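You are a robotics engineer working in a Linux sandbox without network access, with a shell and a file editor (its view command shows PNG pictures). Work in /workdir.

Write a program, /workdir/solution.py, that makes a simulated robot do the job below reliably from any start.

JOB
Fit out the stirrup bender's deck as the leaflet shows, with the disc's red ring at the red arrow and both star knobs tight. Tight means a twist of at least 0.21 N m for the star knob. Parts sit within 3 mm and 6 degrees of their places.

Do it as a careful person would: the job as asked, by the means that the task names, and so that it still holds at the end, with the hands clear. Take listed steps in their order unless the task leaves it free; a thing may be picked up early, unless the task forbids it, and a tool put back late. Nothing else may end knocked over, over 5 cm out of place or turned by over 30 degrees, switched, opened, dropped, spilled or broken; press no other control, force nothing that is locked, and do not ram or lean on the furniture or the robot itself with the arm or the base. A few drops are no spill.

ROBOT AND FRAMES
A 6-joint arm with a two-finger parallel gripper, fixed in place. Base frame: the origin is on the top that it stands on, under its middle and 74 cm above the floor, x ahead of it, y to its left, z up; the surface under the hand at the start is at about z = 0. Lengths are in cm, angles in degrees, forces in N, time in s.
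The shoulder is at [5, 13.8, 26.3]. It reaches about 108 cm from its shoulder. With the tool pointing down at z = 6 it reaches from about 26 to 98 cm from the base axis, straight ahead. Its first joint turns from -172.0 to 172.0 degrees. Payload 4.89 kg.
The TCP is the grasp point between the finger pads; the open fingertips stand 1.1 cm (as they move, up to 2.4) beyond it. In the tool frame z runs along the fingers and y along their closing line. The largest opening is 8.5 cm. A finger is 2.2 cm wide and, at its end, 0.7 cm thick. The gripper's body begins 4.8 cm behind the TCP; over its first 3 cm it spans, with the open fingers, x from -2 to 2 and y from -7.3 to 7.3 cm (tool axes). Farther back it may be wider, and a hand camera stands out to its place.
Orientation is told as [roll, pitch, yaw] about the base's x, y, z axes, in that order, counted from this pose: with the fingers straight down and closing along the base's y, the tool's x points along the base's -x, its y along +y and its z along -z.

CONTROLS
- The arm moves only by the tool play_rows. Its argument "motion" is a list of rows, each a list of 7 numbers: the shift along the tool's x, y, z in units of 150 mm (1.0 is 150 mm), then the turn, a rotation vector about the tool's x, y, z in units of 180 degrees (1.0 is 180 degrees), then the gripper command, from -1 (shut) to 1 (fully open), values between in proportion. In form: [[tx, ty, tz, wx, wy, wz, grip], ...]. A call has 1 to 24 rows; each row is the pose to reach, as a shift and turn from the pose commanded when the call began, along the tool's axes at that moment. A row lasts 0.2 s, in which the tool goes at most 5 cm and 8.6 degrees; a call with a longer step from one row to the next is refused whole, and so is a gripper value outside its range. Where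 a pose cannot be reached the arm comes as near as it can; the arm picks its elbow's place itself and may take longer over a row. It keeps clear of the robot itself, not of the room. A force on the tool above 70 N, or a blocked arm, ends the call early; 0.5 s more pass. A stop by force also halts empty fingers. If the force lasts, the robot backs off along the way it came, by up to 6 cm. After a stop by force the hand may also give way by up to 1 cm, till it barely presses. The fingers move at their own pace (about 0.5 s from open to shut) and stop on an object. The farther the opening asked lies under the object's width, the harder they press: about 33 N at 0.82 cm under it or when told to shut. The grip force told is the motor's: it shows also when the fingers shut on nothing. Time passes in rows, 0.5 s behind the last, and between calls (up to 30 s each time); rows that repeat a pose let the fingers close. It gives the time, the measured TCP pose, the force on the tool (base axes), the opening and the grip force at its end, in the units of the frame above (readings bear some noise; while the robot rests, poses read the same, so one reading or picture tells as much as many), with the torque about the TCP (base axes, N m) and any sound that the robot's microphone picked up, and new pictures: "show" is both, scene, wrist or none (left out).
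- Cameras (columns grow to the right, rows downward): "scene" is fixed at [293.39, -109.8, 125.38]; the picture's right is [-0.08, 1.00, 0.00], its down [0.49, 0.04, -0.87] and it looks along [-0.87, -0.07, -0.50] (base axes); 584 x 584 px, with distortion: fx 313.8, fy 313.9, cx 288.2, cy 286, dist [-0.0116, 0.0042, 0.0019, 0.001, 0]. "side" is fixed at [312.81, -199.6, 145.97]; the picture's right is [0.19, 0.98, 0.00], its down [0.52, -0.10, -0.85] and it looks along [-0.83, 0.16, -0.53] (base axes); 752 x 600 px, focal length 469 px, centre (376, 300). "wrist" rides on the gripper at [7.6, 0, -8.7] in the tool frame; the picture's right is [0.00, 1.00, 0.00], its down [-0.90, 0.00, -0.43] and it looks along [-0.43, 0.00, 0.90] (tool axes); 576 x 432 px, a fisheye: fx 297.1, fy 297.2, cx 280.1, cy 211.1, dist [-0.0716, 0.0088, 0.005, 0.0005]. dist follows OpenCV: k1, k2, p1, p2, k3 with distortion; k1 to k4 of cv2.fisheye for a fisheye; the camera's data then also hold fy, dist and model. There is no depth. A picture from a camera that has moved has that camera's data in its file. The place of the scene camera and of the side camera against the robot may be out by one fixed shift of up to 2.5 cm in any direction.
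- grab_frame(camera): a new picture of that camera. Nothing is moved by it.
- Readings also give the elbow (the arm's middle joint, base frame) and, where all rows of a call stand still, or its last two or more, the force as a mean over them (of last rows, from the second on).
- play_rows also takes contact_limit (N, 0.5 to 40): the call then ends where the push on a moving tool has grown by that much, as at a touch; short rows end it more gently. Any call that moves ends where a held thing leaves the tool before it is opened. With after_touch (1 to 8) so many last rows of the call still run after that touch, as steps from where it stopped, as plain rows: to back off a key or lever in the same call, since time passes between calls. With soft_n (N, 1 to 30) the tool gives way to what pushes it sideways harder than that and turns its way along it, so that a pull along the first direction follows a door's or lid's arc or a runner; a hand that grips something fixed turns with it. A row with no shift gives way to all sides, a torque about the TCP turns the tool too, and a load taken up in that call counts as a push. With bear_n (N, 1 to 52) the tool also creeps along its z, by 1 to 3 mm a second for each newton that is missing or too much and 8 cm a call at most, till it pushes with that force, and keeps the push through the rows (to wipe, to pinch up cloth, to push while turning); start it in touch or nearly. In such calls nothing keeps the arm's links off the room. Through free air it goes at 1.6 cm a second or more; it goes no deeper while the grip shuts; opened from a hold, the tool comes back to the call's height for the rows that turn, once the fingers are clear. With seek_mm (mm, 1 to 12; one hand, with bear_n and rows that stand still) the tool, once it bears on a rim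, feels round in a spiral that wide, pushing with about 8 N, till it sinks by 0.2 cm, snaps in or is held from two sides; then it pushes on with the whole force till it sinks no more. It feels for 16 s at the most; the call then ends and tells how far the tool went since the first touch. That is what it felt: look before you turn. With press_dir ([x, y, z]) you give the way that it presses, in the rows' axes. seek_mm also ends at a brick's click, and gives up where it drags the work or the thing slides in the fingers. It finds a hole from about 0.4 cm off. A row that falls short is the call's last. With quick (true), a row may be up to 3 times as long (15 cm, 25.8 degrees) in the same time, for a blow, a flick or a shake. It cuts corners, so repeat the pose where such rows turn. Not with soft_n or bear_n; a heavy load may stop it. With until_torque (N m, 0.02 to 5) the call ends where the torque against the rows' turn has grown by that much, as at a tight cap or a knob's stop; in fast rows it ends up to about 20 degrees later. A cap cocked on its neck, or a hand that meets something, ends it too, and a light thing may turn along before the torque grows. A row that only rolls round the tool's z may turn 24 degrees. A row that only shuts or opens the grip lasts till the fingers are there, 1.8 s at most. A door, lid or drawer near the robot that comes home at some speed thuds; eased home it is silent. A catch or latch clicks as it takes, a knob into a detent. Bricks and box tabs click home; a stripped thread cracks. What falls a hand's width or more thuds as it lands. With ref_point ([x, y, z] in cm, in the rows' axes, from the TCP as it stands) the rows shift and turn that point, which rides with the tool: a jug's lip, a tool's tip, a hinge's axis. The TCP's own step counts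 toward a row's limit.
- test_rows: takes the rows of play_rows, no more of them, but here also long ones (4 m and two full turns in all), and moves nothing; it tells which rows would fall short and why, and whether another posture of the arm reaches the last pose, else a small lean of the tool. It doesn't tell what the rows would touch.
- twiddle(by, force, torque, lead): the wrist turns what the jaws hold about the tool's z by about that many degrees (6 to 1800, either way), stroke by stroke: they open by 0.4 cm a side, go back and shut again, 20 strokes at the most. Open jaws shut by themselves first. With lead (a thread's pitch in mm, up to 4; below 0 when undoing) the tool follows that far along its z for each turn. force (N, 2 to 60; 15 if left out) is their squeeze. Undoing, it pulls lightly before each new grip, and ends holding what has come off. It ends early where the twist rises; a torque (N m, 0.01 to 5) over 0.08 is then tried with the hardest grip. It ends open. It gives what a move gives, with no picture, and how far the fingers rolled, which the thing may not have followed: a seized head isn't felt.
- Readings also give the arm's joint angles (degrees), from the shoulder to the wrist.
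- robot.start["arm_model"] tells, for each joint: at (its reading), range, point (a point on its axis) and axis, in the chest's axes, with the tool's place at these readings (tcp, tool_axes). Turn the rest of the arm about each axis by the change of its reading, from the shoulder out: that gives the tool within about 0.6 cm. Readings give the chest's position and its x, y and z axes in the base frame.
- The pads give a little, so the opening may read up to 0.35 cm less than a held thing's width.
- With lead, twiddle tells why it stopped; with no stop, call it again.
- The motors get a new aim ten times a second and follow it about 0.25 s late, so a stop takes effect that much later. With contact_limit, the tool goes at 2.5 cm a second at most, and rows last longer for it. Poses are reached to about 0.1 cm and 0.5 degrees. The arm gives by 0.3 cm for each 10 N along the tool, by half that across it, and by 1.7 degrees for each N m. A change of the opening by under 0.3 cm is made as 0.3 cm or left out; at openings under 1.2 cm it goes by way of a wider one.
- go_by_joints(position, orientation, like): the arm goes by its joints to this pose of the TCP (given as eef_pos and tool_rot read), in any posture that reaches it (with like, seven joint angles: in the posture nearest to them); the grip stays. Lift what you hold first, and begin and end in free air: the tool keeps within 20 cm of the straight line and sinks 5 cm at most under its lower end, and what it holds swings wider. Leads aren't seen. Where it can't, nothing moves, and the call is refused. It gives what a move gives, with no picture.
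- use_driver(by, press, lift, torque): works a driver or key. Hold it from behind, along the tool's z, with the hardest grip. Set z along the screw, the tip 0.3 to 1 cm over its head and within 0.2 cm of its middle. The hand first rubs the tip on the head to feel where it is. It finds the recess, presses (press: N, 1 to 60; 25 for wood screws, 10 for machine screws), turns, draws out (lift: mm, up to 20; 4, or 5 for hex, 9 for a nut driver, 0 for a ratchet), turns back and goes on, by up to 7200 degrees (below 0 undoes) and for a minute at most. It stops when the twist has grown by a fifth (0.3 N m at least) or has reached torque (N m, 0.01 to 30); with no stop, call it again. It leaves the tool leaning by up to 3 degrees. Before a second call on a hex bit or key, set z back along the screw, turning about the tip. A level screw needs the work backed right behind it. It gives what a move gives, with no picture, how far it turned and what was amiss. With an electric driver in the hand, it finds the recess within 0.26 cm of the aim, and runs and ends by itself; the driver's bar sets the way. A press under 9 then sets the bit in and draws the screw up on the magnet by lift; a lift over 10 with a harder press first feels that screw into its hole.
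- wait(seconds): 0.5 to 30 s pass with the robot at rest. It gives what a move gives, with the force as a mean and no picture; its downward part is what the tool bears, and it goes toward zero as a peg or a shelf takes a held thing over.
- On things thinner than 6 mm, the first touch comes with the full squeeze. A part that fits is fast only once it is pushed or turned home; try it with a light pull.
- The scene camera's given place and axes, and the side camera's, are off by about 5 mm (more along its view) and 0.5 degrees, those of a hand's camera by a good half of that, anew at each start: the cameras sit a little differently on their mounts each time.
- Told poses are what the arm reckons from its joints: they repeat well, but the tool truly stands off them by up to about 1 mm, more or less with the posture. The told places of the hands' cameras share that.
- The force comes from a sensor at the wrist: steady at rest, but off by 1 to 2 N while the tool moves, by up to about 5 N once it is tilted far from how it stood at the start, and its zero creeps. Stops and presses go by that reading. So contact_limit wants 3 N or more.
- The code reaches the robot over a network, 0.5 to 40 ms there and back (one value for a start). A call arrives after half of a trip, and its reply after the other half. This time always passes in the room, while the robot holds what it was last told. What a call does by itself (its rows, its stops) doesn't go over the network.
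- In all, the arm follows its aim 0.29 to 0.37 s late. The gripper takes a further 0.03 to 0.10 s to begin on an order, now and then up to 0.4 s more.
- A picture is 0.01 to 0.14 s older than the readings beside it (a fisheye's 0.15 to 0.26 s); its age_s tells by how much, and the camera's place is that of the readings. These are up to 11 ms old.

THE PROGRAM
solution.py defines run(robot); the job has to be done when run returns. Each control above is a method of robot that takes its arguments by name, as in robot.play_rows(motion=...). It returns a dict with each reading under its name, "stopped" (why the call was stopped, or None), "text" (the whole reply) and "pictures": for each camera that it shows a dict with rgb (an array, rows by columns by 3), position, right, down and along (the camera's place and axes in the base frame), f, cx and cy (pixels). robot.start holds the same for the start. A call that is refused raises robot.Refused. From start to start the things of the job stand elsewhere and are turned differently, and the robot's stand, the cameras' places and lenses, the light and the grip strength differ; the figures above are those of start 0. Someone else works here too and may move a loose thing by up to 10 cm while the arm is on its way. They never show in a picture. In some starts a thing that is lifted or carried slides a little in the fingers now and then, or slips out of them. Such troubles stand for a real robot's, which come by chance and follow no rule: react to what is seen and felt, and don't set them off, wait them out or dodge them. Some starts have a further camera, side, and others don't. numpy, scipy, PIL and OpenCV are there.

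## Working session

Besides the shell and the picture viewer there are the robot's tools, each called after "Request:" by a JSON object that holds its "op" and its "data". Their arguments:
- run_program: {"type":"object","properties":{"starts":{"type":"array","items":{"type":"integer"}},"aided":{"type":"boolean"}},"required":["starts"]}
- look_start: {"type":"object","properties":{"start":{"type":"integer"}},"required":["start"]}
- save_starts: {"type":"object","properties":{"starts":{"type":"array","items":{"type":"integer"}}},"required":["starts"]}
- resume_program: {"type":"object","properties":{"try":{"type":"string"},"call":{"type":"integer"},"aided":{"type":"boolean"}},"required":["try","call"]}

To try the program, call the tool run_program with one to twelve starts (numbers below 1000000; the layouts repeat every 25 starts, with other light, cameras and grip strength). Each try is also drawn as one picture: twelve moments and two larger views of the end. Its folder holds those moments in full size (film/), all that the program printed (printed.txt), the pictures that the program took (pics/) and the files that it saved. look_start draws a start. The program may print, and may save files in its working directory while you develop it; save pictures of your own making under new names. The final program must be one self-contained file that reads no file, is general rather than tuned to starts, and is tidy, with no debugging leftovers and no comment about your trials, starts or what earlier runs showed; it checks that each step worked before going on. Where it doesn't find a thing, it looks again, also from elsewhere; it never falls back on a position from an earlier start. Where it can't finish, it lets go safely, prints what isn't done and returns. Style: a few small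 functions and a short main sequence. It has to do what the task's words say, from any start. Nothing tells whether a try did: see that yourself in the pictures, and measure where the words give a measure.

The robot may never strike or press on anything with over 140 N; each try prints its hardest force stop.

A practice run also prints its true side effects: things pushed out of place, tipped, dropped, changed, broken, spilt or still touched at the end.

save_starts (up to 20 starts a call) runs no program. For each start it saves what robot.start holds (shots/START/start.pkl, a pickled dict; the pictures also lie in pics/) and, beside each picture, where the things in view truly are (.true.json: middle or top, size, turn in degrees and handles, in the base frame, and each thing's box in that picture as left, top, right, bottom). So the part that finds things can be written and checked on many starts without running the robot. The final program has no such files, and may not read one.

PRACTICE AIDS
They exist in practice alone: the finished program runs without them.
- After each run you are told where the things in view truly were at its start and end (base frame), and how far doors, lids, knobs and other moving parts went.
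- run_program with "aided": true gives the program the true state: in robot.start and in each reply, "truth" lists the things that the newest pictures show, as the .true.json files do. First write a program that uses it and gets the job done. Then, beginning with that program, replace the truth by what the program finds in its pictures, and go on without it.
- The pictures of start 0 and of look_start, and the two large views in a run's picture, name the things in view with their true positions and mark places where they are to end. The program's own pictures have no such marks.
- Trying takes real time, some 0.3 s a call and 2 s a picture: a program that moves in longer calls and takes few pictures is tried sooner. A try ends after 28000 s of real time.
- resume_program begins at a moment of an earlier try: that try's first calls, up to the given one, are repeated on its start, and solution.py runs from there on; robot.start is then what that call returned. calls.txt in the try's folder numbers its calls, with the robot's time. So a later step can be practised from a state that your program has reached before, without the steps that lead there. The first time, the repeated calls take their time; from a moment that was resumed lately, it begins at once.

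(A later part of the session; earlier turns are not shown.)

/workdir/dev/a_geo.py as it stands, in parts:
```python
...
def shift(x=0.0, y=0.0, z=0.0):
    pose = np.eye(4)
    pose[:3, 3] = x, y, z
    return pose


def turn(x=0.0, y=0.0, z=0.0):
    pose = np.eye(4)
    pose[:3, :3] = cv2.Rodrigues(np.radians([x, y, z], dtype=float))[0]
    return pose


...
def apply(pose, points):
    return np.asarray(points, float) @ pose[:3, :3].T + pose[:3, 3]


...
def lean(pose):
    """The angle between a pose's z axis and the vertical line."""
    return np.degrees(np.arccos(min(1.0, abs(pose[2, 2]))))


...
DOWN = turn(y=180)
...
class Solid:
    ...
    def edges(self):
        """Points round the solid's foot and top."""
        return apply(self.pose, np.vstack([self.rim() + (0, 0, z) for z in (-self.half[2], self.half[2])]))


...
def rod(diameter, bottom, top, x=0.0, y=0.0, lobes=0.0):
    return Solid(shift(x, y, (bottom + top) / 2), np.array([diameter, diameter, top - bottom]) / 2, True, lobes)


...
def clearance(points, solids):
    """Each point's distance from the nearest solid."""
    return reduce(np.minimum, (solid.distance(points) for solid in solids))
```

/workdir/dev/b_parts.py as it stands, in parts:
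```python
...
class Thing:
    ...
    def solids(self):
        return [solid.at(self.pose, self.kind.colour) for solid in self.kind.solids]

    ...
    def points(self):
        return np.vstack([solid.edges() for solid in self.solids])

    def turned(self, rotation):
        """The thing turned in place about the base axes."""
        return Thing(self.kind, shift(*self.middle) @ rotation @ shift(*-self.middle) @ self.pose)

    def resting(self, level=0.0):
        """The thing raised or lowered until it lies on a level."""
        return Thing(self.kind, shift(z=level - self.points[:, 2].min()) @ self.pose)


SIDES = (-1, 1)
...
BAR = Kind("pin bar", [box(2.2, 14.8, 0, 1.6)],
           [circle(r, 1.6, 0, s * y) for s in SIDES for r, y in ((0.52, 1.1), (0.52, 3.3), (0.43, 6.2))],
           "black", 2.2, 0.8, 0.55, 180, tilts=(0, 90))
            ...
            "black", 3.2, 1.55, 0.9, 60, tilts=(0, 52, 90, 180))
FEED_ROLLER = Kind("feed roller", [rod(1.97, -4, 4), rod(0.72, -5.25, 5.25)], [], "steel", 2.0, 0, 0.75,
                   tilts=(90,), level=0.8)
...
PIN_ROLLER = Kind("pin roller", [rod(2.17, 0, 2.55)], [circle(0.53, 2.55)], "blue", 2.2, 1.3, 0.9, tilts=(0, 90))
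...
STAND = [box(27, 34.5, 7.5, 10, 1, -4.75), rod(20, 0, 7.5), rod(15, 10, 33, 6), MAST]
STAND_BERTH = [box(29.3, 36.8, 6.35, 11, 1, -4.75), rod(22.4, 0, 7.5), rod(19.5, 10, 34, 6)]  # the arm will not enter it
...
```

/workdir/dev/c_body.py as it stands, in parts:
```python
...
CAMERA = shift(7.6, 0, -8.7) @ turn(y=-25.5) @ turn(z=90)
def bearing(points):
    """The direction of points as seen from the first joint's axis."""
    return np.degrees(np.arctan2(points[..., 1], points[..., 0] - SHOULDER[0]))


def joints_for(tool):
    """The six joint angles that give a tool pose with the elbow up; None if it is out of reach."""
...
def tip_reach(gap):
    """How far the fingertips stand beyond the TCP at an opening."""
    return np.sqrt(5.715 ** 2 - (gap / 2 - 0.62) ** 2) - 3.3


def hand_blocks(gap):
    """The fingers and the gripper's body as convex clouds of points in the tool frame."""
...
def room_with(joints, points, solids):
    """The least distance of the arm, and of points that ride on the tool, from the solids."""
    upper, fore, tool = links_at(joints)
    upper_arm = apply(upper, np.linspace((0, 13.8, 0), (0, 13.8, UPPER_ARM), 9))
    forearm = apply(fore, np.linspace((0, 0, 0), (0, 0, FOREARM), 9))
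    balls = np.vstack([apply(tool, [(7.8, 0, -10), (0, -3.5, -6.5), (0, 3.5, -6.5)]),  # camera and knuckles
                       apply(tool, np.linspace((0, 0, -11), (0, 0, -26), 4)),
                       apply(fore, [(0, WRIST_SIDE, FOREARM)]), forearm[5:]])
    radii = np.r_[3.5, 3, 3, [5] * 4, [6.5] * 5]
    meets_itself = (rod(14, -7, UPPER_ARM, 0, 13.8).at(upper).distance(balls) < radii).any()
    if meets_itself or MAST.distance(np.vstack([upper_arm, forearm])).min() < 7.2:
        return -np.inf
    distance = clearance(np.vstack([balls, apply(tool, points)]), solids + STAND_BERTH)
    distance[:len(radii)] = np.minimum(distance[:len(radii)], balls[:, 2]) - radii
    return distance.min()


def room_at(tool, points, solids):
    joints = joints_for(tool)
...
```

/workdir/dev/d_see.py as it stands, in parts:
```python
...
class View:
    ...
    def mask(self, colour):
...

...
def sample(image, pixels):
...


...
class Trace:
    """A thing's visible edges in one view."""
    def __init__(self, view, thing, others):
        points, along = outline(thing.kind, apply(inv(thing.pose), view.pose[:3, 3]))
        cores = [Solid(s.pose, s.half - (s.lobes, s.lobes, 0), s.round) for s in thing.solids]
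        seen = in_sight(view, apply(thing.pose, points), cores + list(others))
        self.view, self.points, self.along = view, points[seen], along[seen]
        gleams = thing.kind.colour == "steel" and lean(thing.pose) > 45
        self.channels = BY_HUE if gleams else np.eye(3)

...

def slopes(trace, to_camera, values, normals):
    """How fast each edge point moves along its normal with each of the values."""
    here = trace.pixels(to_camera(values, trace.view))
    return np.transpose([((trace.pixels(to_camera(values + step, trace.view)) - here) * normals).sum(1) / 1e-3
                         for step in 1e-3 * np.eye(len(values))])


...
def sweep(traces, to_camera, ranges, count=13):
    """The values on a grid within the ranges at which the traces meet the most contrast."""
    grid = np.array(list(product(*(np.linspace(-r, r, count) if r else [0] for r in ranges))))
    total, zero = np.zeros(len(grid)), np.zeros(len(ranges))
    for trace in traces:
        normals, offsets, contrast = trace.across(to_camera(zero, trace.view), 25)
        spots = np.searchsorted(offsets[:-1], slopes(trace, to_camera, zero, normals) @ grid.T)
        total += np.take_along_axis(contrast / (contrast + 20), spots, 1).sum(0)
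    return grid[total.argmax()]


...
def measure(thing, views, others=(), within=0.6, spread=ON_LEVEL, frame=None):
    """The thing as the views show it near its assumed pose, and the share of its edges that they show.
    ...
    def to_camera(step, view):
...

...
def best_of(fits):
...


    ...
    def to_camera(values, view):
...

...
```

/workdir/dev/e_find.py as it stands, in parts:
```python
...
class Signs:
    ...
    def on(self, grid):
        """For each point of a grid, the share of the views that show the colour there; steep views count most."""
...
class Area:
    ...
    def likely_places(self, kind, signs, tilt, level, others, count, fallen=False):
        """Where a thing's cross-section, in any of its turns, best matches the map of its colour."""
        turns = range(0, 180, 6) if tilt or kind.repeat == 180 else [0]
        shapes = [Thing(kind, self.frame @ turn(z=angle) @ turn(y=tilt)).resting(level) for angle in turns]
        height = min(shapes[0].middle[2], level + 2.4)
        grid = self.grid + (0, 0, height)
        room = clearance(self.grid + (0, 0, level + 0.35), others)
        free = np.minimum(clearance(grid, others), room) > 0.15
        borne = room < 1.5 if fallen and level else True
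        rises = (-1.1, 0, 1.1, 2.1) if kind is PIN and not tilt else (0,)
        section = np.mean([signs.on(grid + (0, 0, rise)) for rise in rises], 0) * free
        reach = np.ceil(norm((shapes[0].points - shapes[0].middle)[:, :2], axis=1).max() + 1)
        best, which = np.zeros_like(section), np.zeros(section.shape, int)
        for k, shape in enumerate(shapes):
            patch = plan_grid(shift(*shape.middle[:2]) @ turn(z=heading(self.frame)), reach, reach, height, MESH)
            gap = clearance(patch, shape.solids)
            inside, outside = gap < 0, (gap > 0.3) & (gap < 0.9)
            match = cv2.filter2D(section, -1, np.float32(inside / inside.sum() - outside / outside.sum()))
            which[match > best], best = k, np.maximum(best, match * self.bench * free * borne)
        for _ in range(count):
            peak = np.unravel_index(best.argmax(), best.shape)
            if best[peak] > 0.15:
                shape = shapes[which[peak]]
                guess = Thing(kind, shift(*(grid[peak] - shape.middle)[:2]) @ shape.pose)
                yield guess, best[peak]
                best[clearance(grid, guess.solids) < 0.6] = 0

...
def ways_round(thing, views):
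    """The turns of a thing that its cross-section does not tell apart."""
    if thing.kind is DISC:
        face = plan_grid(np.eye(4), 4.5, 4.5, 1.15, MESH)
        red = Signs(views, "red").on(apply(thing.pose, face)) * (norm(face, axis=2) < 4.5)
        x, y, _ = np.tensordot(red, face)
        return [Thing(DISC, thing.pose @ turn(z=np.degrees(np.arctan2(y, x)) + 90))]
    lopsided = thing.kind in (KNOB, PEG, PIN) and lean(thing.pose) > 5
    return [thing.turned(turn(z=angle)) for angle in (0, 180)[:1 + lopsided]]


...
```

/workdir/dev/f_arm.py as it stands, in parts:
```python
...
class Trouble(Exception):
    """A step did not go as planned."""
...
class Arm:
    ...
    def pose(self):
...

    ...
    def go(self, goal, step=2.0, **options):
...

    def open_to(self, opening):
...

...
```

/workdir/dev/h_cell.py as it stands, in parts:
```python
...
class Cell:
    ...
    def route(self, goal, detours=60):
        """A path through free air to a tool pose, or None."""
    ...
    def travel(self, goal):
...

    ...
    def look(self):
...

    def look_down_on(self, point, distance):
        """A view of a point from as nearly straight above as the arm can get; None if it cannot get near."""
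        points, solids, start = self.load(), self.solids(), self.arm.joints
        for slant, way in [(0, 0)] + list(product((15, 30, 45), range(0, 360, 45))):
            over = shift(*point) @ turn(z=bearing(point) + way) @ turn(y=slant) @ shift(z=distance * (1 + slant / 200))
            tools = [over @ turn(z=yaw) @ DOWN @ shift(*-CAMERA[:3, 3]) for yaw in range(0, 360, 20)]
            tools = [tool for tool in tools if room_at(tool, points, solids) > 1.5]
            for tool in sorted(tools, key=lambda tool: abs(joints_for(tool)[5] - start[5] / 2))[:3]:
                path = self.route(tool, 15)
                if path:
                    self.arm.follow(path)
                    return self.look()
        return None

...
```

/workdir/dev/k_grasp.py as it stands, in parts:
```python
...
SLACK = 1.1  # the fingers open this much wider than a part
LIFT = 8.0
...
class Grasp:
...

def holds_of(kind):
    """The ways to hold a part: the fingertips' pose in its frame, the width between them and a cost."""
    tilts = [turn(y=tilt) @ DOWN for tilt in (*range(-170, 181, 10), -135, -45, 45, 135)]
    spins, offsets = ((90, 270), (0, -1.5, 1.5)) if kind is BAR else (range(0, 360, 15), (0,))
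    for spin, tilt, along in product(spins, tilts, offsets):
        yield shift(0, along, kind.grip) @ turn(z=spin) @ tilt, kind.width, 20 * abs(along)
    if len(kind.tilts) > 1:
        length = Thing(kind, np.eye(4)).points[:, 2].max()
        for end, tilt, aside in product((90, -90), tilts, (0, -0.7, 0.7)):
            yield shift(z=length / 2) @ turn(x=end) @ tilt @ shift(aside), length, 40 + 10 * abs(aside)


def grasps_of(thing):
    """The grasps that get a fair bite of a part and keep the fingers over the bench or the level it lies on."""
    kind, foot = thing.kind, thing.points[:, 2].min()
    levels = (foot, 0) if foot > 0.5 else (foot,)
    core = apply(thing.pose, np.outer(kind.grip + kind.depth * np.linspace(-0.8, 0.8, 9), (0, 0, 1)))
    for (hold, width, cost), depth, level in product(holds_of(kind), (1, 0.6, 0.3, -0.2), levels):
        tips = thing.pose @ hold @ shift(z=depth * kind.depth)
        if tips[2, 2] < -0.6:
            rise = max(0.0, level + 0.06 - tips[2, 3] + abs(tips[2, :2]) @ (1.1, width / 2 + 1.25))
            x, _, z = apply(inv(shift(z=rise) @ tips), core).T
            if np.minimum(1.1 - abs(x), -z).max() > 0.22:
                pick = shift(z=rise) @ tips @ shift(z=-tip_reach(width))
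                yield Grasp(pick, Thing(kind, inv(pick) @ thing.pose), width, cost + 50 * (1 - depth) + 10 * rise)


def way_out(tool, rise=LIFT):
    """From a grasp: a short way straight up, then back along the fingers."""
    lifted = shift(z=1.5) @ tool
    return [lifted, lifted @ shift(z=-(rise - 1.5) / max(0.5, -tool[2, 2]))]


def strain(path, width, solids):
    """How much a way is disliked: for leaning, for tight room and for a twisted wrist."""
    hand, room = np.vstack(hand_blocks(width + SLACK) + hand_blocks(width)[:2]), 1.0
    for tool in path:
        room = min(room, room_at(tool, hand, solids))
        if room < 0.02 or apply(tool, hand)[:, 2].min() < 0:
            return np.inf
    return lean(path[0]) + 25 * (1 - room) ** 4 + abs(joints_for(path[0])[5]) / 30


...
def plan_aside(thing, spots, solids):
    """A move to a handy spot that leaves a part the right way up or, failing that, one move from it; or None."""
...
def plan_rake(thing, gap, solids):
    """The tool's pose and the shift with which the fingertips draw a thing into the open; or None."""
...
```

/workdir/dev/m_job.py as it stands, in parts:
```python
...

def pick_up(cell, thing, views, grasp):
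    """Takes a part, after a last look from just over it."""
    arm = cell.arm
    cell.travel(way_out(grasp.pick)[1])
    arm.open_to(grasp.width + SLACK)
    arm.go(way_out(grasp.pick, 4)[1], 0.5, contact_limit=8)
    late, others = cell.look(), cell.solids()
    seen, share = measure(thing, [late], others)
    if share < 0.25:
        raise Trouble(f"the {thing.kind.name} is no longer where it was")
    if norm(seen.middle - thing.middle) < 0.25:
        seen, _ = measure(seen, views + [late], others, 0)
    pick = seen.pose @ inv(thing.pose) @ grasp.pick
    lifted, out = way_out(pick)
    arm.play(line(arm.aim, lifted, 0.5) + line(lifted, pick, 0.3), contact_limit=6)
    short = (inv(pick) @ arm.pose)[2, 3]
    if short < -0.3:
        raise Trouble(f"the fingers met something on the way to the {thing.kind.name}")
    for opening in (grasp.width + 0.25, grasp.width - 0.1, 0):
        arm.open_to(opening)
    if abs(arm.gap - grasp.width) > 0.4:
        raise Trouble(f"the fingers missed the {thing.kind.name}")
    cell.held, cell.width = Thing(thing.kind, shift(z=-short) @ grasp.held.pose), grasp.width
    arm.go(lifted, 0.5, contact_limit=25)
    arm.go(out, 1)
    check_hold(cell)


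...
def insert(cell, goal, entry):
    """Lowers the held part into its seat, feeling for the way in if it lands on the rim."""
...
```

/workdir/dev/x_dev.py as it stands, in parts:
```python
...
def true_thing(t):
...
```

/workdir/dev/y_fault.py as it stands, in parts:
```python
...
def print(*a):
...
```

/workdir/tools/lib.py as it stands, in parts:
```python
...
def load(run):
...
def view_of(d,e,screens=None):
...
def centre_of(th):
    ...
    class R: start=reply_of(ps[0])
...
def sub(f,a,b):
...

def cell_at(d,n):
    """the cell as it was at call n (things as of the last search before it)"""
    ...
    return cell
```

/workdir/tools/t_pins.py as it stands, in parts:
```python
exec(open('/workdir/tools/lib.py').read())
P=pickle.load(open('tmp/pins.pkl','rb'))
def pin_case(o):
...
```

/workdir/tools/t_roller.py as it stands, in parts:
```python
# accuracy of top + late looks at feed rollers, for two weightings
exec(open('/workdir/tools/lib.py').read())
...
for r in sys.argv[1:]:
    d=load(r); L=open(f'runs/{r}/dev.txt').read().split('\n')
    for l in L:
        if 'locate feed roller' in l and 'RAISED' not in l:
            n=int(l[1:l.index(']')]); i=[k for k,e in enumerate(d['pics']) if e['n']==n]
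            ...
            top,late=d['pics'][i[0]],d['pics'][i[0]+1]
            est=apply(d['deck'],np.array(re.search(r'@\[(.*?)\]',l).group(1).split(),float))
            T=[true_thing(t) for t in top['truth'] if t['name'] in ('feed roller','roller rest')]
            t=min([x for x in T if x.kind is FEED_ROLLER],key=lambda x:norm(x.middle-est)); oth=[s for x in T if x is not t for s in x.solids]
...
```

View /workdir/tmp/a.png

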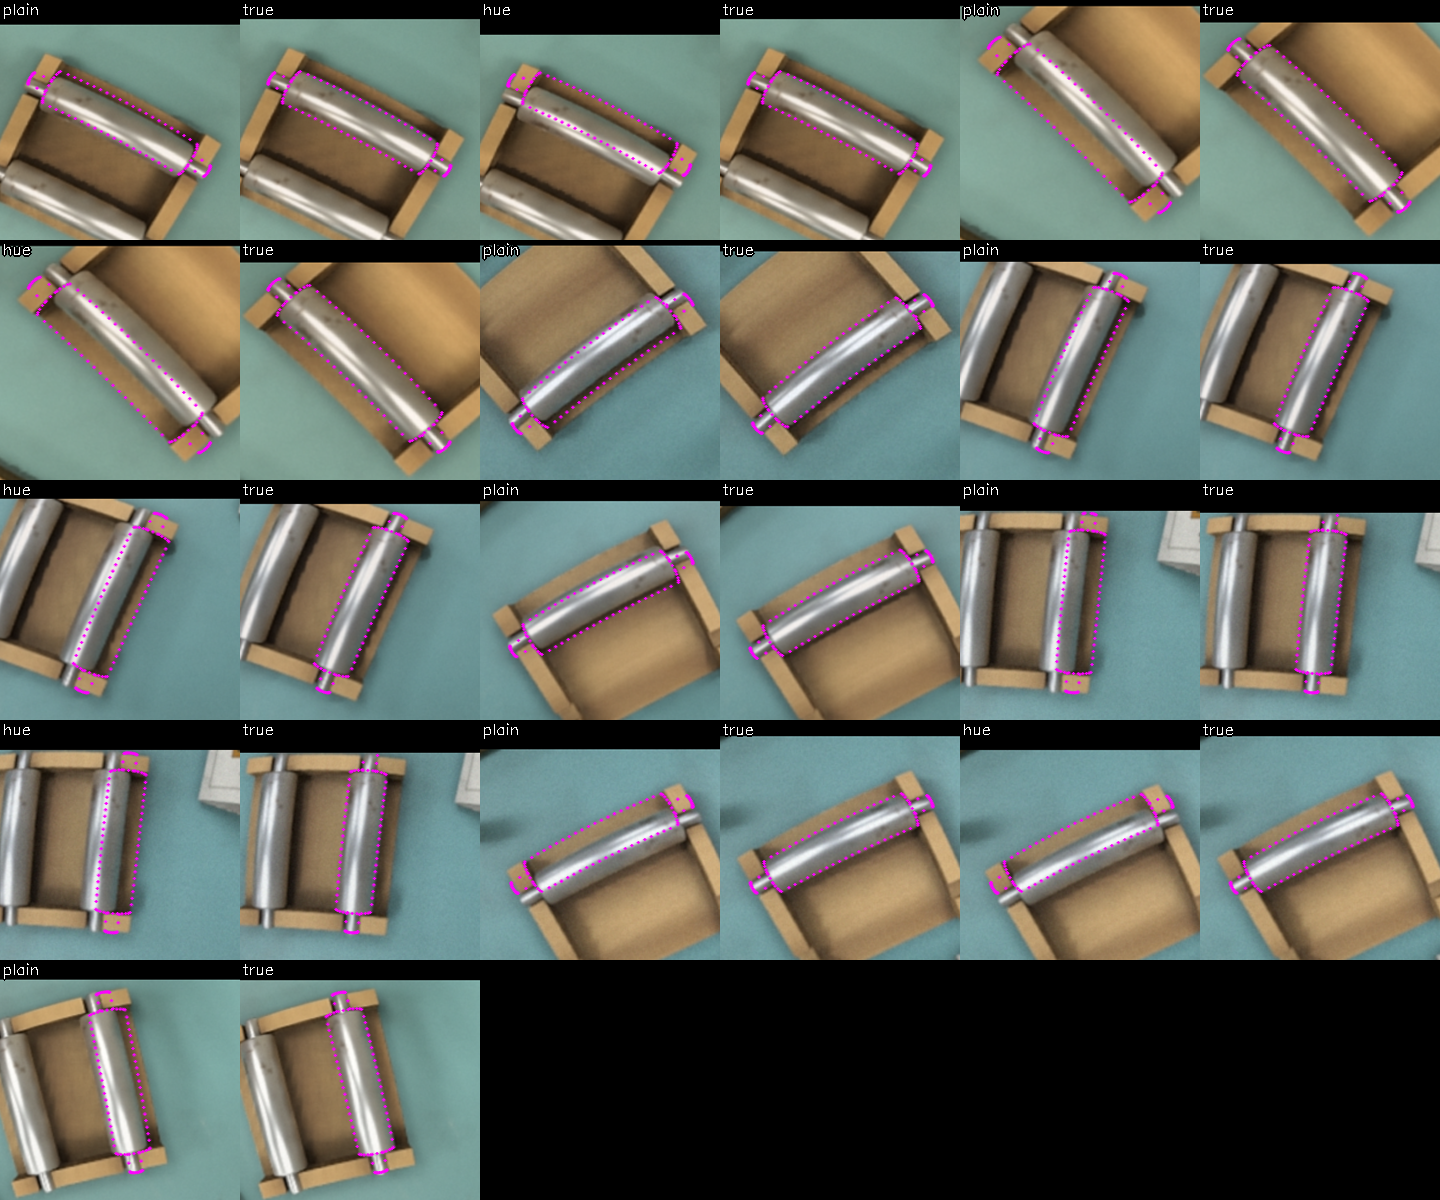

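```bash
cd /workdir && cat > tmp/v.py <<'EOF'
MODE=dict(c=1,l=1,k='none',floor=.25,r=2)
def across(self, to_camera, reach):
    pixels = self.pixels(to_camera)
    along = self.view.pixels(apply(to_camera, self.points + 0.01 * self.along)) - pixels
    along /= norm(along, axis=1, keepdims=True) + 1e-12
    normals, offsets = along[:, ::-1] * (1, -1), np.arange(-reach, reach + 0.1, 0.25)
    spots = pixels[:, None] + normals[:, None] * offsets[:, None]
    changes = [sample(self.view.image, spots + way[:, None]) - sample(self.view.image, spots - way[:, None]) for way in (normals, along)]
    over, lengthwise = (norm(cv2.transform(change, MODE['c']*np.eye(3)+(MODE['l']-MODE['c'])/3), axis=2) for change in changes)
    c=np.maximum(over - 0.7 * lengthwise, 0)
    if MODE['k']!='none':
        m=cv2.blur(np.float32(self.view.mask('steel')),(3,3)); a,b=(sample(m,spots+s*MODE['r']*normals[:,None]) for s in SIDES)
        c=c*(MODE['floor']+(1-MODE['floor'])*(np.maximum(a,b) if MODE['k']=='or' else abs(a-b)))
    return normals, offsets, c
Trace.across=across
MODES=[dict(c=c,l=l,k=k,floor=f,r=r) for c,l,k,f,r in [(1,1,'none',0,2),(1,1,'xor',.2,2),(1,1,'xor',0,2),(3,.25,'or',.1,2.5),(3,.25,'xor',.1,2),(2,.6,'xor',.1,2),(2,.6,'xor',0,2),(2,.6,'xor',0,3),(2,1,'xor',0,3)]]
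EOF
cat > tmp/t.py <<'EOF'
exec(open('/workdir/tools/lib.py').read()); exec(open('tmp/v.py').read())
import re
E={}
for r in [r for r in sorted(os.listdir('runs')) if r[:3] in ('011','014')]:
    d=load(r); L=open(f'runs/{r}/dev.txt').read().split('\n')
    for l in L:
        if 'locate feed roller' in l and 'RAISED' not in l:
            n=int(l[1:l.index(']')]); i=[k for k,e in enumerate(d['pics']) if e['n']==n]
            top,late=d['pics'][i[0]],d['pics'][i[0]+1]
            est=apply(d['deck'],np.array(re.search(r'@\[(.*?)\]',l).group(1).split(),float))
            T=[true_thing(t) for t in top['truth'] if t['name'] in ('feed roller','roller rest')]
            t=min([x for x in T if x.kind is FEED_ROLLER],key=lambda x:norm(x.middle-est)); oth=[s for x in T if x is not t for s in x.solids]
            g=Thing(FEED_ROLLER,shift(*(est-t.middle))@t.pose); V=[view_of(d,top),view_of(d,late)]
            for MODE in MODES:
                a,sa=measure(g,V[:1],oth,.4); b,sb=measure(a,V[1:],oth); c,sc=measure(b,V,oth,0)
                E.setdefault(str(list(MODE.values())),[]).append([abs(apply(inv(t.pose),x.middle))[k] for x in (a,b,c) for k in (0,2)]+[-sa,-sb])
for k,v in E.items(): print(k,*np.percentile(v,(50,100),axis=0).round(2))
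EOF
cat > tmp/t2.py <<'EOF'
__name__='x'
exec(open('/workdir/tools/t_pins.py').read())
right=[0,0,180,180,180,0,0,180,0,180]
C=[(o,*pin_case(o)) for o in P]; exec(open('tmp/v.py').read())
for MODE in MODES:
    E=[];M=[];S=[];F=[]
    for (o,views,th),r in zip(C,right):
        for v in views:
            f=[measure(measure(th.turned(turn(z=r+w)),[v],within=.3)[0],[v],within=.3) for w in (0,180)]
            if len(Trace(v,f[0][0],[]).points)<76: continue
            E.append(norm((centre_of(f[0][0])-o['centre'])[:2])); S.append(f[0][1])
            (M if norm(v.pose[:3,3]-o['centre'])<23 else F).append(f[0][1]-f[1][1])
    print(list(MODE.values()),'err',np.percentile(E,(50,90,100)).round(2),'share',np.percentile(S,(0,10,50)).round(2),'near',len(M),np.percentile(M,(0,10,50)).round(2),'far',len(F),np.percentile(F,(0,10,50)).round(2))
EOF
export OMP_NUM_THREADS=1; python3 tmp/t2.py > tmp/o2.txt 2>&1 & python3 tmp/t.py; wait; cat tmp/o2.txt
```

```text
[1, 1, 'none', 0, 2] [ 0.04  0.04  0.04  0.07  0.04  0.06 -0.61 -0.56] [ 0.96  0.14  0.93  0.18  0.94  0.18 -0.47 -0.37]
[1, 1, 'xor', 0.2, 2] [ 0.04  0.03  0.03  0.08  0.04  0.05 -0.58 -0.49] [ 1.03  0.19  0.97  0.28  0.99  0.26 -0.4  -0.28]
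[1, 1, 'xor', 0, 2] [ 0.04  0.04  0.03  0.12  0.03  0.06 -0.57 -0.43] [ 0.75  0.18  0.16  0.35  0.16  0.33 -0.35 -0.32]
[3, 0.25, 'or', 0.1, 2.5] [ 0.05  0.04  0.04  0.15  0.04  0.07 -0.67 -0.54] [ 1.01  0.12  0.88  0.33  0.82  0.33 -0.35 -0.35]
[3, 0.25, 'xor', 0.1, 2] [ 0.05  0.04  0.04  0.22  0.04  0.21 -0.59 -0.48] [ 0.84  0.12  0.83  0.36  0.83  0.34 -0.34 -0.38]
[2, 0.6, 'xor', 0.1, 2] [ 0.04  0.03  0.03  0.09  0.04  0.06 -0.59 -0.46] [ 0.76  0.18  0.81  0.33  0.8   0.32 -0.46 -0.35]
[2, 0.6, 'xor', 0, 2] [ 0.04  0.03  0.03  0.17  0.04  0.11 -0.59 -0.46] [ 0.76  0.18  0.81  0.36  0.79  0.34 -0.42 -0.35]
[2, 0.6, 'xor', 0, 3] [ 0.04  0.03  0.03  0.19  0.03  0.09 -0.64 -0.49] [ 0.72  0.14  0.14  0.34  0.15  0.33 -0.36 -0.36]
[2, 1, 'xor', 0, 3] [ 0.04  0.03  0.03  0.16  0.03  0.09 -0.66 -0.5 ] [ 0.72  0.14  0.14  0.33  0.15  0.33 -0.38 -0.39]
[1, 1, 'none', 0, 2] err [0.16 0.37 0.51] share [0.25 0.36 0.44] near 28 [-0.02  0.03  0.13] far 33 [-0.19 -0.02  0.06]
[1, 1, 'xor', 0.2, 2] err [0.12 0.21 0.36] share [0.25 0.31 0.38] near 28 [-0.03  0.04  0.11] far 34 [-0.06 -0.01  0.06]
[1, 1, 'xor', 0, 2] err [0.11 0.22 0.38] share [0.22 0.28 0.37] near 28 [0.01 0.04 0.07] far 34 [-0.08 -0.03  0.05]
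[3, 0.25, 'or', 0.1, 2.5] err [0.1  0.17 0.31] share [0.34 0.36 0.45] near 28 [-0.03  0.05  0.12] far 34 [-0.09  0.01  0.06]
[3, 0.25, 'xor', 0.1, 2] err [0.1  0.22 0.36] share [0.27 0.32 0.45] near 28 [-0.01  0.03  0.08] far 34 [-0.11  0.    0.05]
[2, 0.6, 'xor', 0.1, 2] err [0.1  0.19 0.31] share [0.26 0.33 0.39] near 28 [0.01 0.05 0.1 ] far 34 [-0.1   0.    0.05]
[2, 0.6, 'xor', 0, 2] err [0.1  0.2  0.36] share [0.22 0.31 0.39] near 28 [0.01 0.04 0.09] far 34 [-0.1  -0.02  0.04]
[2, 0.6, 'xor', 0, 3] err [0.1  0.17 0.32] share [0.26 0.3  0.38] near 28 [-0.02  0.01  0.1 ] far 33 [-0.11 -0.01  0.05]
[2, 1, 'xor', 0, 3] err [0.11 0.21 0.39] share [0.27 0.33 0.41] near 28 [-0.01  0.02  0.11] far 34 [-0.13 -0.03  0.06]
```

```bash
cd /workdir && cat > tmp/v.py <<'EOF'
def across(self, to_camera, reach):
    pixels = self.pixels(to_camera)
    along = self.view.pixels(apply(to_camera, self.points + 0.01 * self.along)) - pixels
    along /= norm(along, axis=1, keepdims=True) + 1e-12
    normals, offsets = along[:, ::-1] * (1, -1), np.arange(-reach, reach + 0.1, 0.25)
    spots = pixels[:, None] + normals[:, None] * offsets[:, None]
    if reach==25 and MODE['r']:
        m=sample(self.view.mask('steel')*100,spots); n=int(4*MODE['r'])
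        return normals,offsets,abs(cv2.filter2D(m,-1,np.sign(np.arange(-n,n+1.))[None]/n))*MODE['g']
    changes = [sample(self.view.image, spots + way[:, None]) - sample(self.view.image, spots - way[:, None]) for way in (normals, along)]
    over, lengthwise = (norm(cv2.transform(change, MODE['c']*np.eye(3)+(MODE['l']-MODE['c'])/3), axis=2) for change in changes)
    return normals, offsets, np.maximum(over - 0.7 * lengthwise, 0)
Trace.across=across
MODES=[dict(c=c,l=l,r=r,g=g) for c,l,r,g in [(1,1,0,0),(1,1,4,.1),(2,.6,4,.1),(2,.6,2,.1),(2,.6,6,.1),(2,.6,4,1),(3,.25,4,.1),(2.5,.4,4,.1)]]
EOF
sed -i 's/shift(\*(est-t.middle))/shift(*(est-t.middle)*min(1,.4\/norm(est-t.middle)))/' tmp/t.py
export OMP_NUM_THREADS=1; python3 tmp/t2.py > tmp/o2.txt 2>&1 & python3 tmp/t.py; wait; cat tmp/o2.txt
```

```text
[1, 1, 0, 0] [ 0.04  0.04  0.03  0.07  0.03  0.06 -0.61 -0.56] [ 0.84  0.14  0.89  0.24  0.85  0.18 -0.47 -0.36]
[1, 1, 4, 0.1] [ 0.03  0.05  0.03  0.11  0.03  0.06 -0.6  -0.53] [ 0.15  0.13  0.14  0.33  0.15  0.19 -0.48 -0.44]
[2, 0.6, 4, 0.1] [ 0.04  0.05  0.03  0.19  0.04  0.08 -0.65 -0.57] [ 0.15  0.12  0.13  0.34  0.14  0.32 -0.5  -0.44]
[2, 0.6, 2, 0.1] [ 0.04  0.04  0.03  0.18  0.04  0.08 -0.65 -0.57] [ 0.15  0.12  0.13  0.34  0.14  0.32 -0.53 -0.44]
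[2, 0.6, 6, 0.1] [ 0.04  0.05  0.03  0.19  0.04  0.09 -0.65 -0.58] [ 0.15  0.11  0.13  0.34  0.14  0.33 -0.5  -0.42]
[2, 0.6, 4, 1] [ 0.04  0.05  0.03  0.18  0.04  0.09 -0.65 -0.58] [ 0.15  0.14  0.13  0.34  0.14  0.33 -0.5  -0.47]
[3, 0.25, 4, 0.1] [ 0.04  0.04  0.03  0.19  0.03  0.18 -0.66 -0.57] [ 0.16  0.13  0.15  0.34  0.15  0.34 -0.52 -0.5 ]
[2.5, 0.4, 4, 0.1] [ 0.04  0.04  0.03  0.19  0.04  0.1  -0.67 -0.58] [ 0.16  0.14  0.14  0.34  0.14  0.33 -0.56 -0.52]
[1, 1, 0, 0] err [0.16 0.37 0.51] share [0.25 0.36 0.44] near 28 [-0.02  0.03  0.13] far 33 [-0.19 -0.02  0.06]
[1, 1, 4, 0.1] err [0.13 0.23 0.34] share [0.25 0.35 0.44] near 28 [0.01 0.09 0.19] far 34 [-0.09  0.    0.07]
[2, 0.6, 4, 0.1] err [0.11 0.19 0.32] share [0.24 0.34 0.42] near 28 [0.03 0.05 0.16] far 34 [-0.1  -0.    0.06]
[2, 0.6, 2, 0.1] err [0.11 0.22 0.33] share [0.22 0.32 0.42] near 28 [0.02 0.06 0.15] far 34 [-0.1  -0.01  0.06]
[2, 0.6, 6, 0.1] err [0.11 0.19 0.33] share [0.27 0.33 0.43] near 28 [0.03 0.08 0.17] far 34 [-0.12 -0.02  0.06]
[2, 0.6, 4, 1] err [0.11 0.19 0.33] share [0.27 0.33 0.44] near 28 [0.01 0.06 0.16] far 34 [-0.08 -0.02  0.06]
[3, 0.25, 4, 0.1] err [0.09 0.17 0.3 ] share [0.33 0.37 0.47] near 28 [-0.01  0.03  0.14] far 34 [-0.06 -0.    0.07]
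[2.5, 0.4, 4, 0.1] err [0.09 0.17 0.3 ] share [0.31 0.36 0.43] near 28 [0.02 0.03 0.15] far 34 [-0.01  0.    0.07]
```

```bash
cd /workdir && cat > tmp/e.py <<'EOF'
exec(open('/workdir/tools/lib.py').read())
f='dev/d_see.py'
s=open(f).read()
a=s.index('        gleams = thing.kind'); b=s.index('def slopes')
s=s[:a]+'''        self.gleams = thing.kind.colour == "steel" and lean(thing.pose) > 45

    def pixels(self, to_camera):
        return self.view.pixels(apply(to_camera, self.points))

    def across(self, to_camera, reach, by_colour=False):
        """The edges' normals in the picture, offsets along them, and the contrast at each offset.

        By colour, only the border of what looks like steel counts, and not a gleam on it.
        """
        pixels = self.pixels(to_camera)
        along = self.view.pixels(apply(to_camera, self.points + 0.01 * self.along)) - pixels
        along /= norm(along, axis=1, keepdims=True) + 1e-12
        normals, offsets = along[:, ::-1] * (1, -1), np.arange(-reach, reach + 0.1, 0.25)
        spots = pixels[:, None] + normals[:, None] * offsets[:, None]
        if by_colour:
            steel = sample(10 * self.view.mask("steel"), spots)
            return normals, offsets, abs(cv2.filter2D(steel, -1, np.sign([range(-16, 17)]) / 16))
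        over, lengthwise = (norm(sample(self.view.image, spots + way[:, None])
                                 - sample(self.view.image, spots - way[:, None]), axis=2) for way in (normals, along))
        return normals, offsets, np.maximum(over - 0.7 * lengthwise, 0)


'''+s[b:]
import re
s=re.sub(r'BY_HUE = .*\n','',s)
s=s.replace('trace.across(to_camera(zero, trace.view), 25)','trace.across(to_camera(zero, trace.view), 25, trace.gleams)')
open(f,'w').write(s)
s=open('tmp/t.py').read().replace("exec(open('tmp/v.py').read())","MODES=[dict(h=h,a=a) for h,a in ((4,5.25),(4.1,5.25),(4.15,5.3),(4.2,5.3),(3.9,5.2),(3.95,5.3))]").replace("                a,sa=","                FEED_ROLLER.solids[0].half[2]=MODE['h']; FEED_ROLLER.solids[1].half[2]=MODE['a']\n                a,sa=")
open('tmp/t.py','w').write(s)
EOF
python3 tmp/e.py; python3 tmp/t.py
```

```text
[4, 5.25] [ 0.03  0.05  0.03  0.11  0.03  0.06 -0.6  -0.53] [ 0.15  0.13  0.14  0.33  0.15  0.19 -0.48 -0.44]
[4.1, 5.25] [ 0.03  0.04  0.03  0.21  0.03  0.16 -0.63 -0.53] [ 0.15  0.11  0.14  0.39  0.14  0.36 -0.5  -0.44]
[4.15, 5.3] [ 0.03  0.04  0.03  0.16  0.03  0.07 -0.66 -0.5 ] [ 0.15  0.12  0.14  0.33  0.14  0.34 -0.57 -0.42]
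[4.2, 5.3] [ 0.03  0.04  0.03  0.14  0.03  0.05 -0.61 -0.48] [ 0.15  0.15  0.14  0.4   0.14  0.36 -0.5  -0.39]
[3.9, 5.2] [ 0.03  0.05  0.03  0.12  0.03  0.08 -0.62 -0.47] [ 0.15  0.12  0.14  0.36  0.15  0.28 -0.49 -0.37]
[3.95, 5.3] [ 0.03  0.04  0.03  0.1   0.03  0.05 -0.71 -0.57] [ 0.15  0.13  0.14  0.25  0.15  0.14 -0.61 -0.45]
```

```bash
cd /workdir && cp tmp/t.py tools/t_roller2.py && cat > tmp/e.py <<'EOF'
exec(open('/workdir/tools/lib.py').read())
sub('dev/b_parts.py','[rod(1.97, -4, 4), rod(0.72, -5.25, 5.25)]','[rod(1.97, -3.95, 3.95), rod(0.72, -5.3, 5.3)]')
f='dev/e_find.py'
sub(f,'''        room = clearance(self.grid + (0, 0, level + 0.35), others)
        free = np.minimum(clearance(grid, others), room) > 0.15
        borne = room < 1.5 if fallen and level else True
''','''        free = np.minimum(clearance(grid, others), clearance(self.grid + (0, 0, level + 0.35), others)) > 0.15
        tops = [solid for solid in others if abs(solid.edges()[:, 2].max() - level) < 0.6]
        borne = clearance(self.grid + (0, 0, level), tops) < 1.5 if fallen and level else True
''')
sub(f,'''    """The turns of a thing that its cross-section does not tell apart."""
''','''    """The poses of a thing that are easily taken for each other."""
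    if thing.kind is BAR:
        return [Thing(BAR, thing.pose @ shift(y=along)) for along in (0, -2.2, 2.2)]
''')
f='dev/m_job.py'
s=open(f).read()
a=s.index('def pick_up'); b=s.index('    lifted, out = way_out(pick)')
s=s[:a]+'''def last_look(cell, thing, views):
    """A part as it is seen from just over it."""
    late, others = cell.look(), cell.solids()
    seen, share = measure(thing, [late], others)
    if share < 0.25:
        raise Trouble(f"the {thing.kind.name} is no longer where it was")
    views = [*views, late] if norm(seen.middle - thing.middle) < 0.4 else [late]
    likelier, _ = best_of(measure(way, views, others) for way in ways_round(seen, views))
    if norm((likelier.pose - seen.pose)[:3, 3]) > 1.5:
        cell.loose.append(likelier)
        raise Trouble(f"the {thing.kind.name} lies otherwise than it seemed")
    return measure(seen, views, others, 0)[0]


def pick_up(cell, thing, views, grasp):
    """Takes a part and lifts it clear."""
    arm = cell.arm
    cell.travel(way_out(grasp.pick)[1])
    arm.open_to(grasp.width + SLACK)
    arm.go(way_out(grasp.pick, 4)[1], 0.5, contact_limit=8)
    pick = last_look(cell, thing, views).pose @ inv(thing.pose) @ grasp.pick
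'''+s[b:]
open(f,'w').write(s)
f='dev/k_grasp.py'
sub(f,'if tips[2, 2] < -0.6:','if tips[2, 2] < -0.3:')
sub(f,'max(0.5, -tool[2, 2])','max(0.4, -tool[2, 2])')
f='dev/h_cell.py'
sub(f,'''        for slant, way in [(0, 0)] + list(product((15, 30, 45), range(0, 360, 45))):
            over = shift(*point) @ turn(z=bearing(point) + way) @ turn(y=slant) @ shift(z=distance * (1 + slant / 200))
''','''        for slant, way in [(0, 0), *product((15, 30, 45, 55), range(0, 360, 45))]:
            over = shift(*point) @ turn(z=bearing(point) + way) @ turn(y=slant) @ shift(z=distance * (1 + slant / 200))
            if clearance(np.linspace(point, over[:3, 3], 30)[4:], self.screens).min() < 1:
                continue
''')
EOF
python3 tmp/e.py; cat tools/t_events.py; cat > tmp/t.py <<'EOF'
exec(open('/workdir/tools/lib.py').read())
d=load('014_start18'); D=d['deck']; cell=cell_at(d,718)
print(set((tuple(t['centre']),t['yaw'],t['tilt']) for e in d['pics'] for t in e['truth'] if t['name']=='pin roller' and t['tilt']>80))
for yaw in (60,15,-30):
  th=Thing(PIN_ROLLER,shift(10.3,-5.7)@turn(z=yaw)@turn(y=90)@shift(z=-1.28)).resting(); t0=time.time()
  mv=plan_aside(th,cell.spots,cell.solids()); print(mv and (brief_g:=(lean(mv[0].pick),mv[0].width,mv[0].cost,mv[1][:3,2:])),time.time()-t0)
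  rk=plan_rake(th,1.5,cell.solids()); print(rk and (lean(rk[0]),rk[1][:2,3]))
def follow(path): cell.arm.reply=dict(cell.arm.reply,**{'joint angles':np.insert(joints_for(path[-1]),2,0)}); cell.last=path[-1]
cell.arm.follow=follow; cell.look=lambda:(cell.last@CAMERA)[:3,3].round(1)
for p in [(10.3,-5.7,1),(12,0,0),(9,9,0),(9,-12,0),(0,-16,0),(0,11.5,0),(-8,10,0)]:
    t0=time.time(); print(p,[cell.look_down_on(np.array(p,float),k) for k in (19,26,32)],time.time()-t0)
EOF
python3 tmp/t.py
```

```text
exec(open('/workdir/tools/lib.py').read())
for r in sys.argv[1:]:
    r,*ns=r.split(':'); d=load(r); D=inv(d['deck'])
    for ev in d['events']:
        if not ev['fallen'] or (ns and str(ev['n']) not in ns) or (not ns and (ev['shape'][1]>200 or abs(apply(D,ev['frame'][:3,3])[0])>55)): continue
        t0=time.time(); cell,area,T=replay(d,ev); before=list(cell.loose); miss=cell.missing(); take_stock(cell,area,True); o=''
        for t in cell.loose:
            if not any(t is b for b in before):
                x=min([x for x in T if KINDS[x['name']] is t.kind],key=lambda x:norm(x['centre']-centre_of(t)),default=None)
                e=norm(x['centre']-centre_of(t)) if x else 99
                o+=f" | {t.kind.name} {'ok' if e<.35 else 'BAD'} {e:.2f} t{tilt_of(t):.0f}/{x and x['tilt']}"+(f' at {apply(D,t.middle).round(1)}' if e>=.35 else '')
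        for x in T:
            k=KINDS[x['name']]
            if k in miss and k.width and not any(t.kind is k and norm(x['centre']-centre_of(t))<1 for t in cell.loose+cell.fixed): o+=f" | UNFOUND {k.name} {apply(D,x['centre']).round(1)} t{x['tilt']}"
        print(r[9:],ev['n'],o,flush=True) if 'BAD' in o or 'UNF' in o else print('.',end='',flush=True)
{((10.3, -5.7, 1.1), -20.0, 90)}
None 14.560009717941284
None
None 13.71500539779663
None
None 13.83840012550354
None
(10.3, -5.7, 1) [array([30. , -8.5, 14.9]), array([32.6, -8.8, 23.5]), array([37.8, -9.5, 28.7])] 0.22771668434143066
(12, 0, 0) [array([22.9,  0. , 18.9]), array([26.9,  0. , 25.9]), array([30.4, -0. , 31.9])] 0.09792947769165039
(9, 9, 0) [array([27.8,  2.7, 13.9]), array([16.1, 30.4, 22.5]), array([17.8, 35.3, 27.7])] 0.33410072326660156
(9, -12, 0) [array([28.3, -7.2, 13.9]), array([30.8, -6.5, 22.5]), array([35.9, -5.3, 27.7])] 0.31032323837280273
(0, -16, 0) [None, array([ 11.2, -40.7,  19. ]), array([ 13.8, -46.4,  23.4])] 0.13917827606201172
(0, 11.5, 0) [array([-5.1, 21.2, 18.9]), array([-6.9, 24.8, 25.9]), array([-8.5, 27.8, 31.9])] 0.1698296070098877
(-8, 10, 0) [array([-9.8, 20.8, 18.9]), array([-10.5,  24.7,  25.9]), array([ 2.7, 25. , 31.9])] 0.08701944351196289
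```

```bash
cd /workdir && cat > tmp/t.py <<'EOF'
exec(open('/workdir/tools/lib.py').read())
for target in ((10.2,-5.6),(11.1,0),(7,9),(0,11.1),(7,-12)):
 for gap in (3.3,1.5):
  hand=np.vstack(hand_blocks(gap)); R=[]
  for l,w,roll in product(range(20,90,5),range(-90,120,15),(0,180)):
    tool=shift(*target,0.06+1.1*np.sin(np.radians(l)))@turn(z=w)@turn(y=l)@turn(z=roll)@DOWN@shift(z=-tip_reach(gap))
    if joints_for(tool) is not None: R.append((round(room_at(tool,hand,STAND),2),round(clearance(apply(tool,hand),STAND_BERTH).min(),2),l,w,roll))
  print(target,gap,[tuple(map(float,r)) for r in sorted(R)[::-1][:3]],'hand only',tuple(map(float,max(R,key=lambda r:r[1]))))
EOF
python3 tmp/t.py
```

```text
(10.2, -5.6) 3.3 [(-0.27, -0.27, 70.0, -15.0, 0.0), (-0.43, -0.17, 75.0, -15.0, 0.0), (-0.67, -0.67, 75.0, -30.0, 0.0)] hand only (-2.68, 0.42, 85.0, -30.0, 0.0)
(10.2, -5.6) 1.5 [(-0.2, -0.2, 70.0, -15.0, 0.0), (-0.41, -0.1, 75.0, -15.0, 0.0), (-0.45, -0.45, 75.0, 0.0, 0.0)] hand only (-2.68, 0.35, 85.0, -30.0, 0.0)
(11.1, 0) 3.3 [(-0.35, -0.35, 70.0, 0.0, 0.0), (-0.43, -0.26, 75.0, 0.0, 0.0), (-0.44, -0.44, 65.0, 0.0, 0.0)] hand only (-2.68, -0.07, 85.0, 0.0, 0.0)
(11.1, 0) 1.5 [(-0.41, -0.36, 75.0, 0.0, 0.0), (-0.45, -0.45, 70.0, 0.0, 0.0), (-0.54, -0.54, 65.0, 0.0, 0.0)] hand only (-2.68, -0.17, 85.0, 0.0, 0.0)
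(7, 9) 3.3 [(-0.43, -0.19, 75.0, 60.0, 0.0), (-0.63, -0.3, 70.0, 60.0, 0.0), (-0.77, -0.77, 75.0, 75.0, 0.0)] hand only (-2.68, 0.02, 85.0, 45.0, 0.0)
(7, 9) 1.5 [(-0.41, -0.19, 75.0, 60.0, 0.0), (-0.55, -0.55, 75.0, 75.0, 0.0), (-0.63, -0.28, 70.0, 60.0, 0.0)] hand only (-2.68, 0.02, 85.0, 45.0, 0.0)
(0, 11.1) 3.3 [(-0.35, -0.35, 70.0, 90.0, 0.0), (-0.43, -0.26, 75.0, 90.0, 0.0), (-0.44, -0.44, 65.0, 90.0, 0.0)] hand only (-2.68, -0.07, 85.0, 90.0, 0.0)
(0, 11.1) 1.5 [(-0.41, -0.36, 75.0, 90.0, 0.0), (-0.45, -0.45, 70.0, 90.0, 0.0), (-0.54, -0.54, 65.0, 90.0, 0.0)] hand only (-2.68, -0.17, 85.0, 90.0, 0.0)
(7, -12) 3.3 [(-1.54, 0.46, 80.0, 0.0, 0.0), (-1.58, -1.31, 65.0, 0.0, 0.0), (-1.74, -0.33, 80.0, 15.0, 0.0)] hand only (-2.68, 0.67, 85.0, 0.0, 0.0)
(7, -12) 1.5 [(-1.49, -1.23, 65.0, 0.0, 0.0), (-1.53, 0.5, 80.0, 0.0, 0.0), (-1.65, -0.34, 80.0, 15.0, 0.0)] hand only (-2.68, 1.36, 85.0, 0.0, 0.0)
```

```bash
cd /workdir && cat > tmp/e.py <<'EOF'
exec(open('/workdir/tools/lib.py').read())
f='dev/k_grasp.py'
s=open(f).read()
a=s.index('def holds_of'); b=s.index('def strain')
s=s[:a]+'''def holds_of(kind):
    """The ways to hold a part, by its sides or by its ends.

    Each is the fingertips' pose in its frame, the width between them, how far they must reach past its axis, and a cost.
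    """
    tilts = [turn(y=tilt) @ DOWN for tilt in (*range(-170, 181, 10), -135, -45, 45, 135)]
    spins, offsets = ((90, 270), (0, -1.5, 1.5)) if kind is BAR else (range(0, 360, 15), (0,))
    for spin, tilt, along in product(spins, tilts, offsets):
        yield shift(0, along, kind.grip) @ turn(z=spin) @ tilt, kind.width, 0.22, 20 * abs(along)
    if len(kind.tilts) > 1:
        length, radius = Thing(kind, np.eye(4)).points[:, 2].max(), min(solid.half[0] for solid in kind.solids)
        for end, tilt, aside in product((90, -90), tilts, (0, -0.7, 0.7)):
            yield shift(z=length / 2) @ turn(x=end) @ tilt @ shift(aside), length, 0.5 - radius, 40 + 10 * abs(aside)


def grasps_of(thing):
    """The grasps that get a fair bite of a part and keep the fingers over the bench or the level it lies on."""
    kind, foot = thing.kind, thing.points[:, 2].min()
    levels = (foot, 0) if foot > 0.5 else (foot,)
    core = apply(thing.pose, np.outer(kind.grip + kind.depth * np.linspace(-0.8, 0.8, 9), (0, 0, 1)))
    for (hold, width, bite, cost), depth, level in product(holds_of(kind), (1, 0.6, 0.3, -0.2, -0.6), levels):
        tips = thing.pose @ hold @ shift(z=depth * kind.depth)
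        if tips[2, 2] < -0.3:
            rise = max(0.0, level + 0.06 - tips[2, 3] + abs(tips[2, :2]) @ (1.1, width / 2 + 1.25))
            x, _, z = apply(inv(shift(z=rise) @ tips), core).T
            if min(np.minimum(1.1 - abs(x), -z).max(), depth + 0.5) > bite:
                pick = shift(z=rise) @ tips @ shift(z=-tip_reach(width))
                yield Grasp(pick, Thing(kind, inv(pick) @ thing.pose), width, cost + 50 * (1 - depth) + 10 * rise)


def way_out(tool, rise=LIFT):
    """From a grasp: a short way straight up, unless the fingers reach in under something, then back along them."""
    lifted = shift(z=1.5) @ tool if lean(tool) < 62 else tool @ shift(z=-1.5)
    return [lifted, lifted @ shift(z=-(rise - 1.5) / max(0.4, -tool[2, 2]))]


'''+s[b:]
open(f,'w').write(s)
EOF
python3 tmp/e.py; cat > tmp/t.py <<'EOF'
exec(open('/workdir/tools/lib.py').read())
d=load('014_start18'); D=d['deck']; cell=cell_at(d,718)
for yaw in (70,50,90,15,-20):
  th=Thing(PIN_ROLLER,shift(10.3,-5.7)@turn(z=yaw)@turn(y=90)@shift(z=-1.28)).resting(); t0=time.time()
  mv=plan_aside(th,cell.spots,cell.solids()); print(mv and (brief_g:=(lean(mv[0].pick),mv[0].width,mv[0].cost,mv[1][:3,2:].T)),time.time()-t0)
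EOF
python3 tmp/t.py
```

```text
None 16.086668252944946
None 15.892673254013062
None 15.0287766456604
None 16.116419315338135
None 16.410647869110107
```

```bash
cd /workdir && cat > tmp/t.py <<'EOF'
exec(open('/workdir/tools/lib.py').read())
th=Thing(PIN_ROLLER,shift(10.3,-5.7)@turn(z=70)@turn(y=90)@shift(z=-1.28)).resting()
R=[]
for g in grasps_of(th):
    B=hand_blocks(g.width+SLACK); hand=np.vstack(B); a,b=way_out(g.pick)
    R.append((round(room_at(g.pick,hand,STAND),2),[round(room_at(p,hand,STAND),2) for p in (a,b)],round(lean(g.pick)),g.width,round(g.cost),g.pick[:3,3].round(1).tolist(),[round(clearance(apply(g.pick,x),STAND_BERTH).min(),2) for x in B]))
for r in sorted(R)[::-1][:8]: print(str(r).replace('np.float64',''))
EOF
python3 tmp/t.py
```

```text
((-0.22), [(0.45), (6.74)], 70, (2.55), 113, [12.8, -6.6, 1.9], [(1.1), (0.55), (2.73), (2.24), (0.41), (1.59), (0.7), (1.71)])
((-0.3), [(0.45), (6.92)], 70, (2.55), 120, [12.9, -6.6, 2.1], [(1.2), (0.64), (2.75), (2.34), (0.23), (1.54), (0.79), (1.75)])
((-0.39), [(0.23), (6.79)], 70, (2.55), 100, [12.6, -6.5, 2.0], [(0.88), (0.31), (2.5), (2.0), (0.36), (1.4), (0.47), (1.48)])
((-0.44), [(0.11), (6.74)], 70, (2.55), 90, [12.4, -6.5, 1.9], [(0.7), (0.12), (2.32), (1.81), (0.41), (1.35), (0.3), (1.34)])
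((-0.54), [(-0.07), (6.74)], 70, (2.55), 76, [12.2, -6.4, 1.9], [(0.47), (-0.12), (2.09), (1.58), (0.41), (1.25), (0.07), (1.15)])
((-0.55), [(-0.09), (6.74)], 70, (2.55), 76, [12.1, -6.4, 1.9], [(0.46), (-0.13), (2.08), (1.56), (0.41), (1.24), (0.06), (1.13)])
((-0.64), [(-0.26), (6.74)], 70, (2.55), 62, [11.9, -6.3, 1.9], [(0.23), (-0.37), (1.85), (1.32), (0.41), (1.18), (-0.16), (0.95)])
((-0.67), [(-0.34), (6.74)], 70, (2.55), 57, [11.8, -6.3, 1.9], [(0.14), (-0.47), (1.75), (1.22), (0.41), (1.16), (-0.23), (0.88)])
```

```bash
cd /workdir && cat > tmp/e.py <<'EOF'
exec(open('/workdir/tools/lib.py').read())
sub('dev/c_body.py','np.r_[3.5, 3, 3, [5] * 4','np.r_[3.5, 2.4, 2.4, [5] * 4')
EOF
python3 tmp/e.py; cat > tmp/t.py <<'EOF'
exec(open('/workdir/tools/lib.py').read())
d=load('014_start18'); D=d['deck']; cell=cell_at(d,718)
for yaw in (70,50,90,15,-20):
  th=Thing(PIN_ROLLER,shift(10.3,-5.7)@turn(z=yaw)@turn(y=90)@shift(z=-1.28)).resting(); t0=time.time()
  mv=plan_aside(th,cell.spots,cell.solids()); print(mv and (brief_g:=(lean(mv[0].pick),mv[0].width,mv[0].cost,mv[1][:3,2:].T)),time.time()-t0, mv and cell.route(way_out(mv[0].pick)[1]) is not None)
EOF
python3 tmp/t.py
```

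```text
(np.float64(70.0), np.float64(2.55), 100.0, array([[  0.76,   0.65,   0.  ],
       [ 39.96, -39.22,   1.08]])) 7.538463830947876 True
None 16.669767141342163 None
None 16.58370018005371 None
None 16.46335506439209 None
(np.float64(70.0), 2.2, 60.0, array([[ -0.  ,   0.  ,   1.  ],
       [ 39.96, -39.22,   0.  ]])) 0.9000163078308105 True
```

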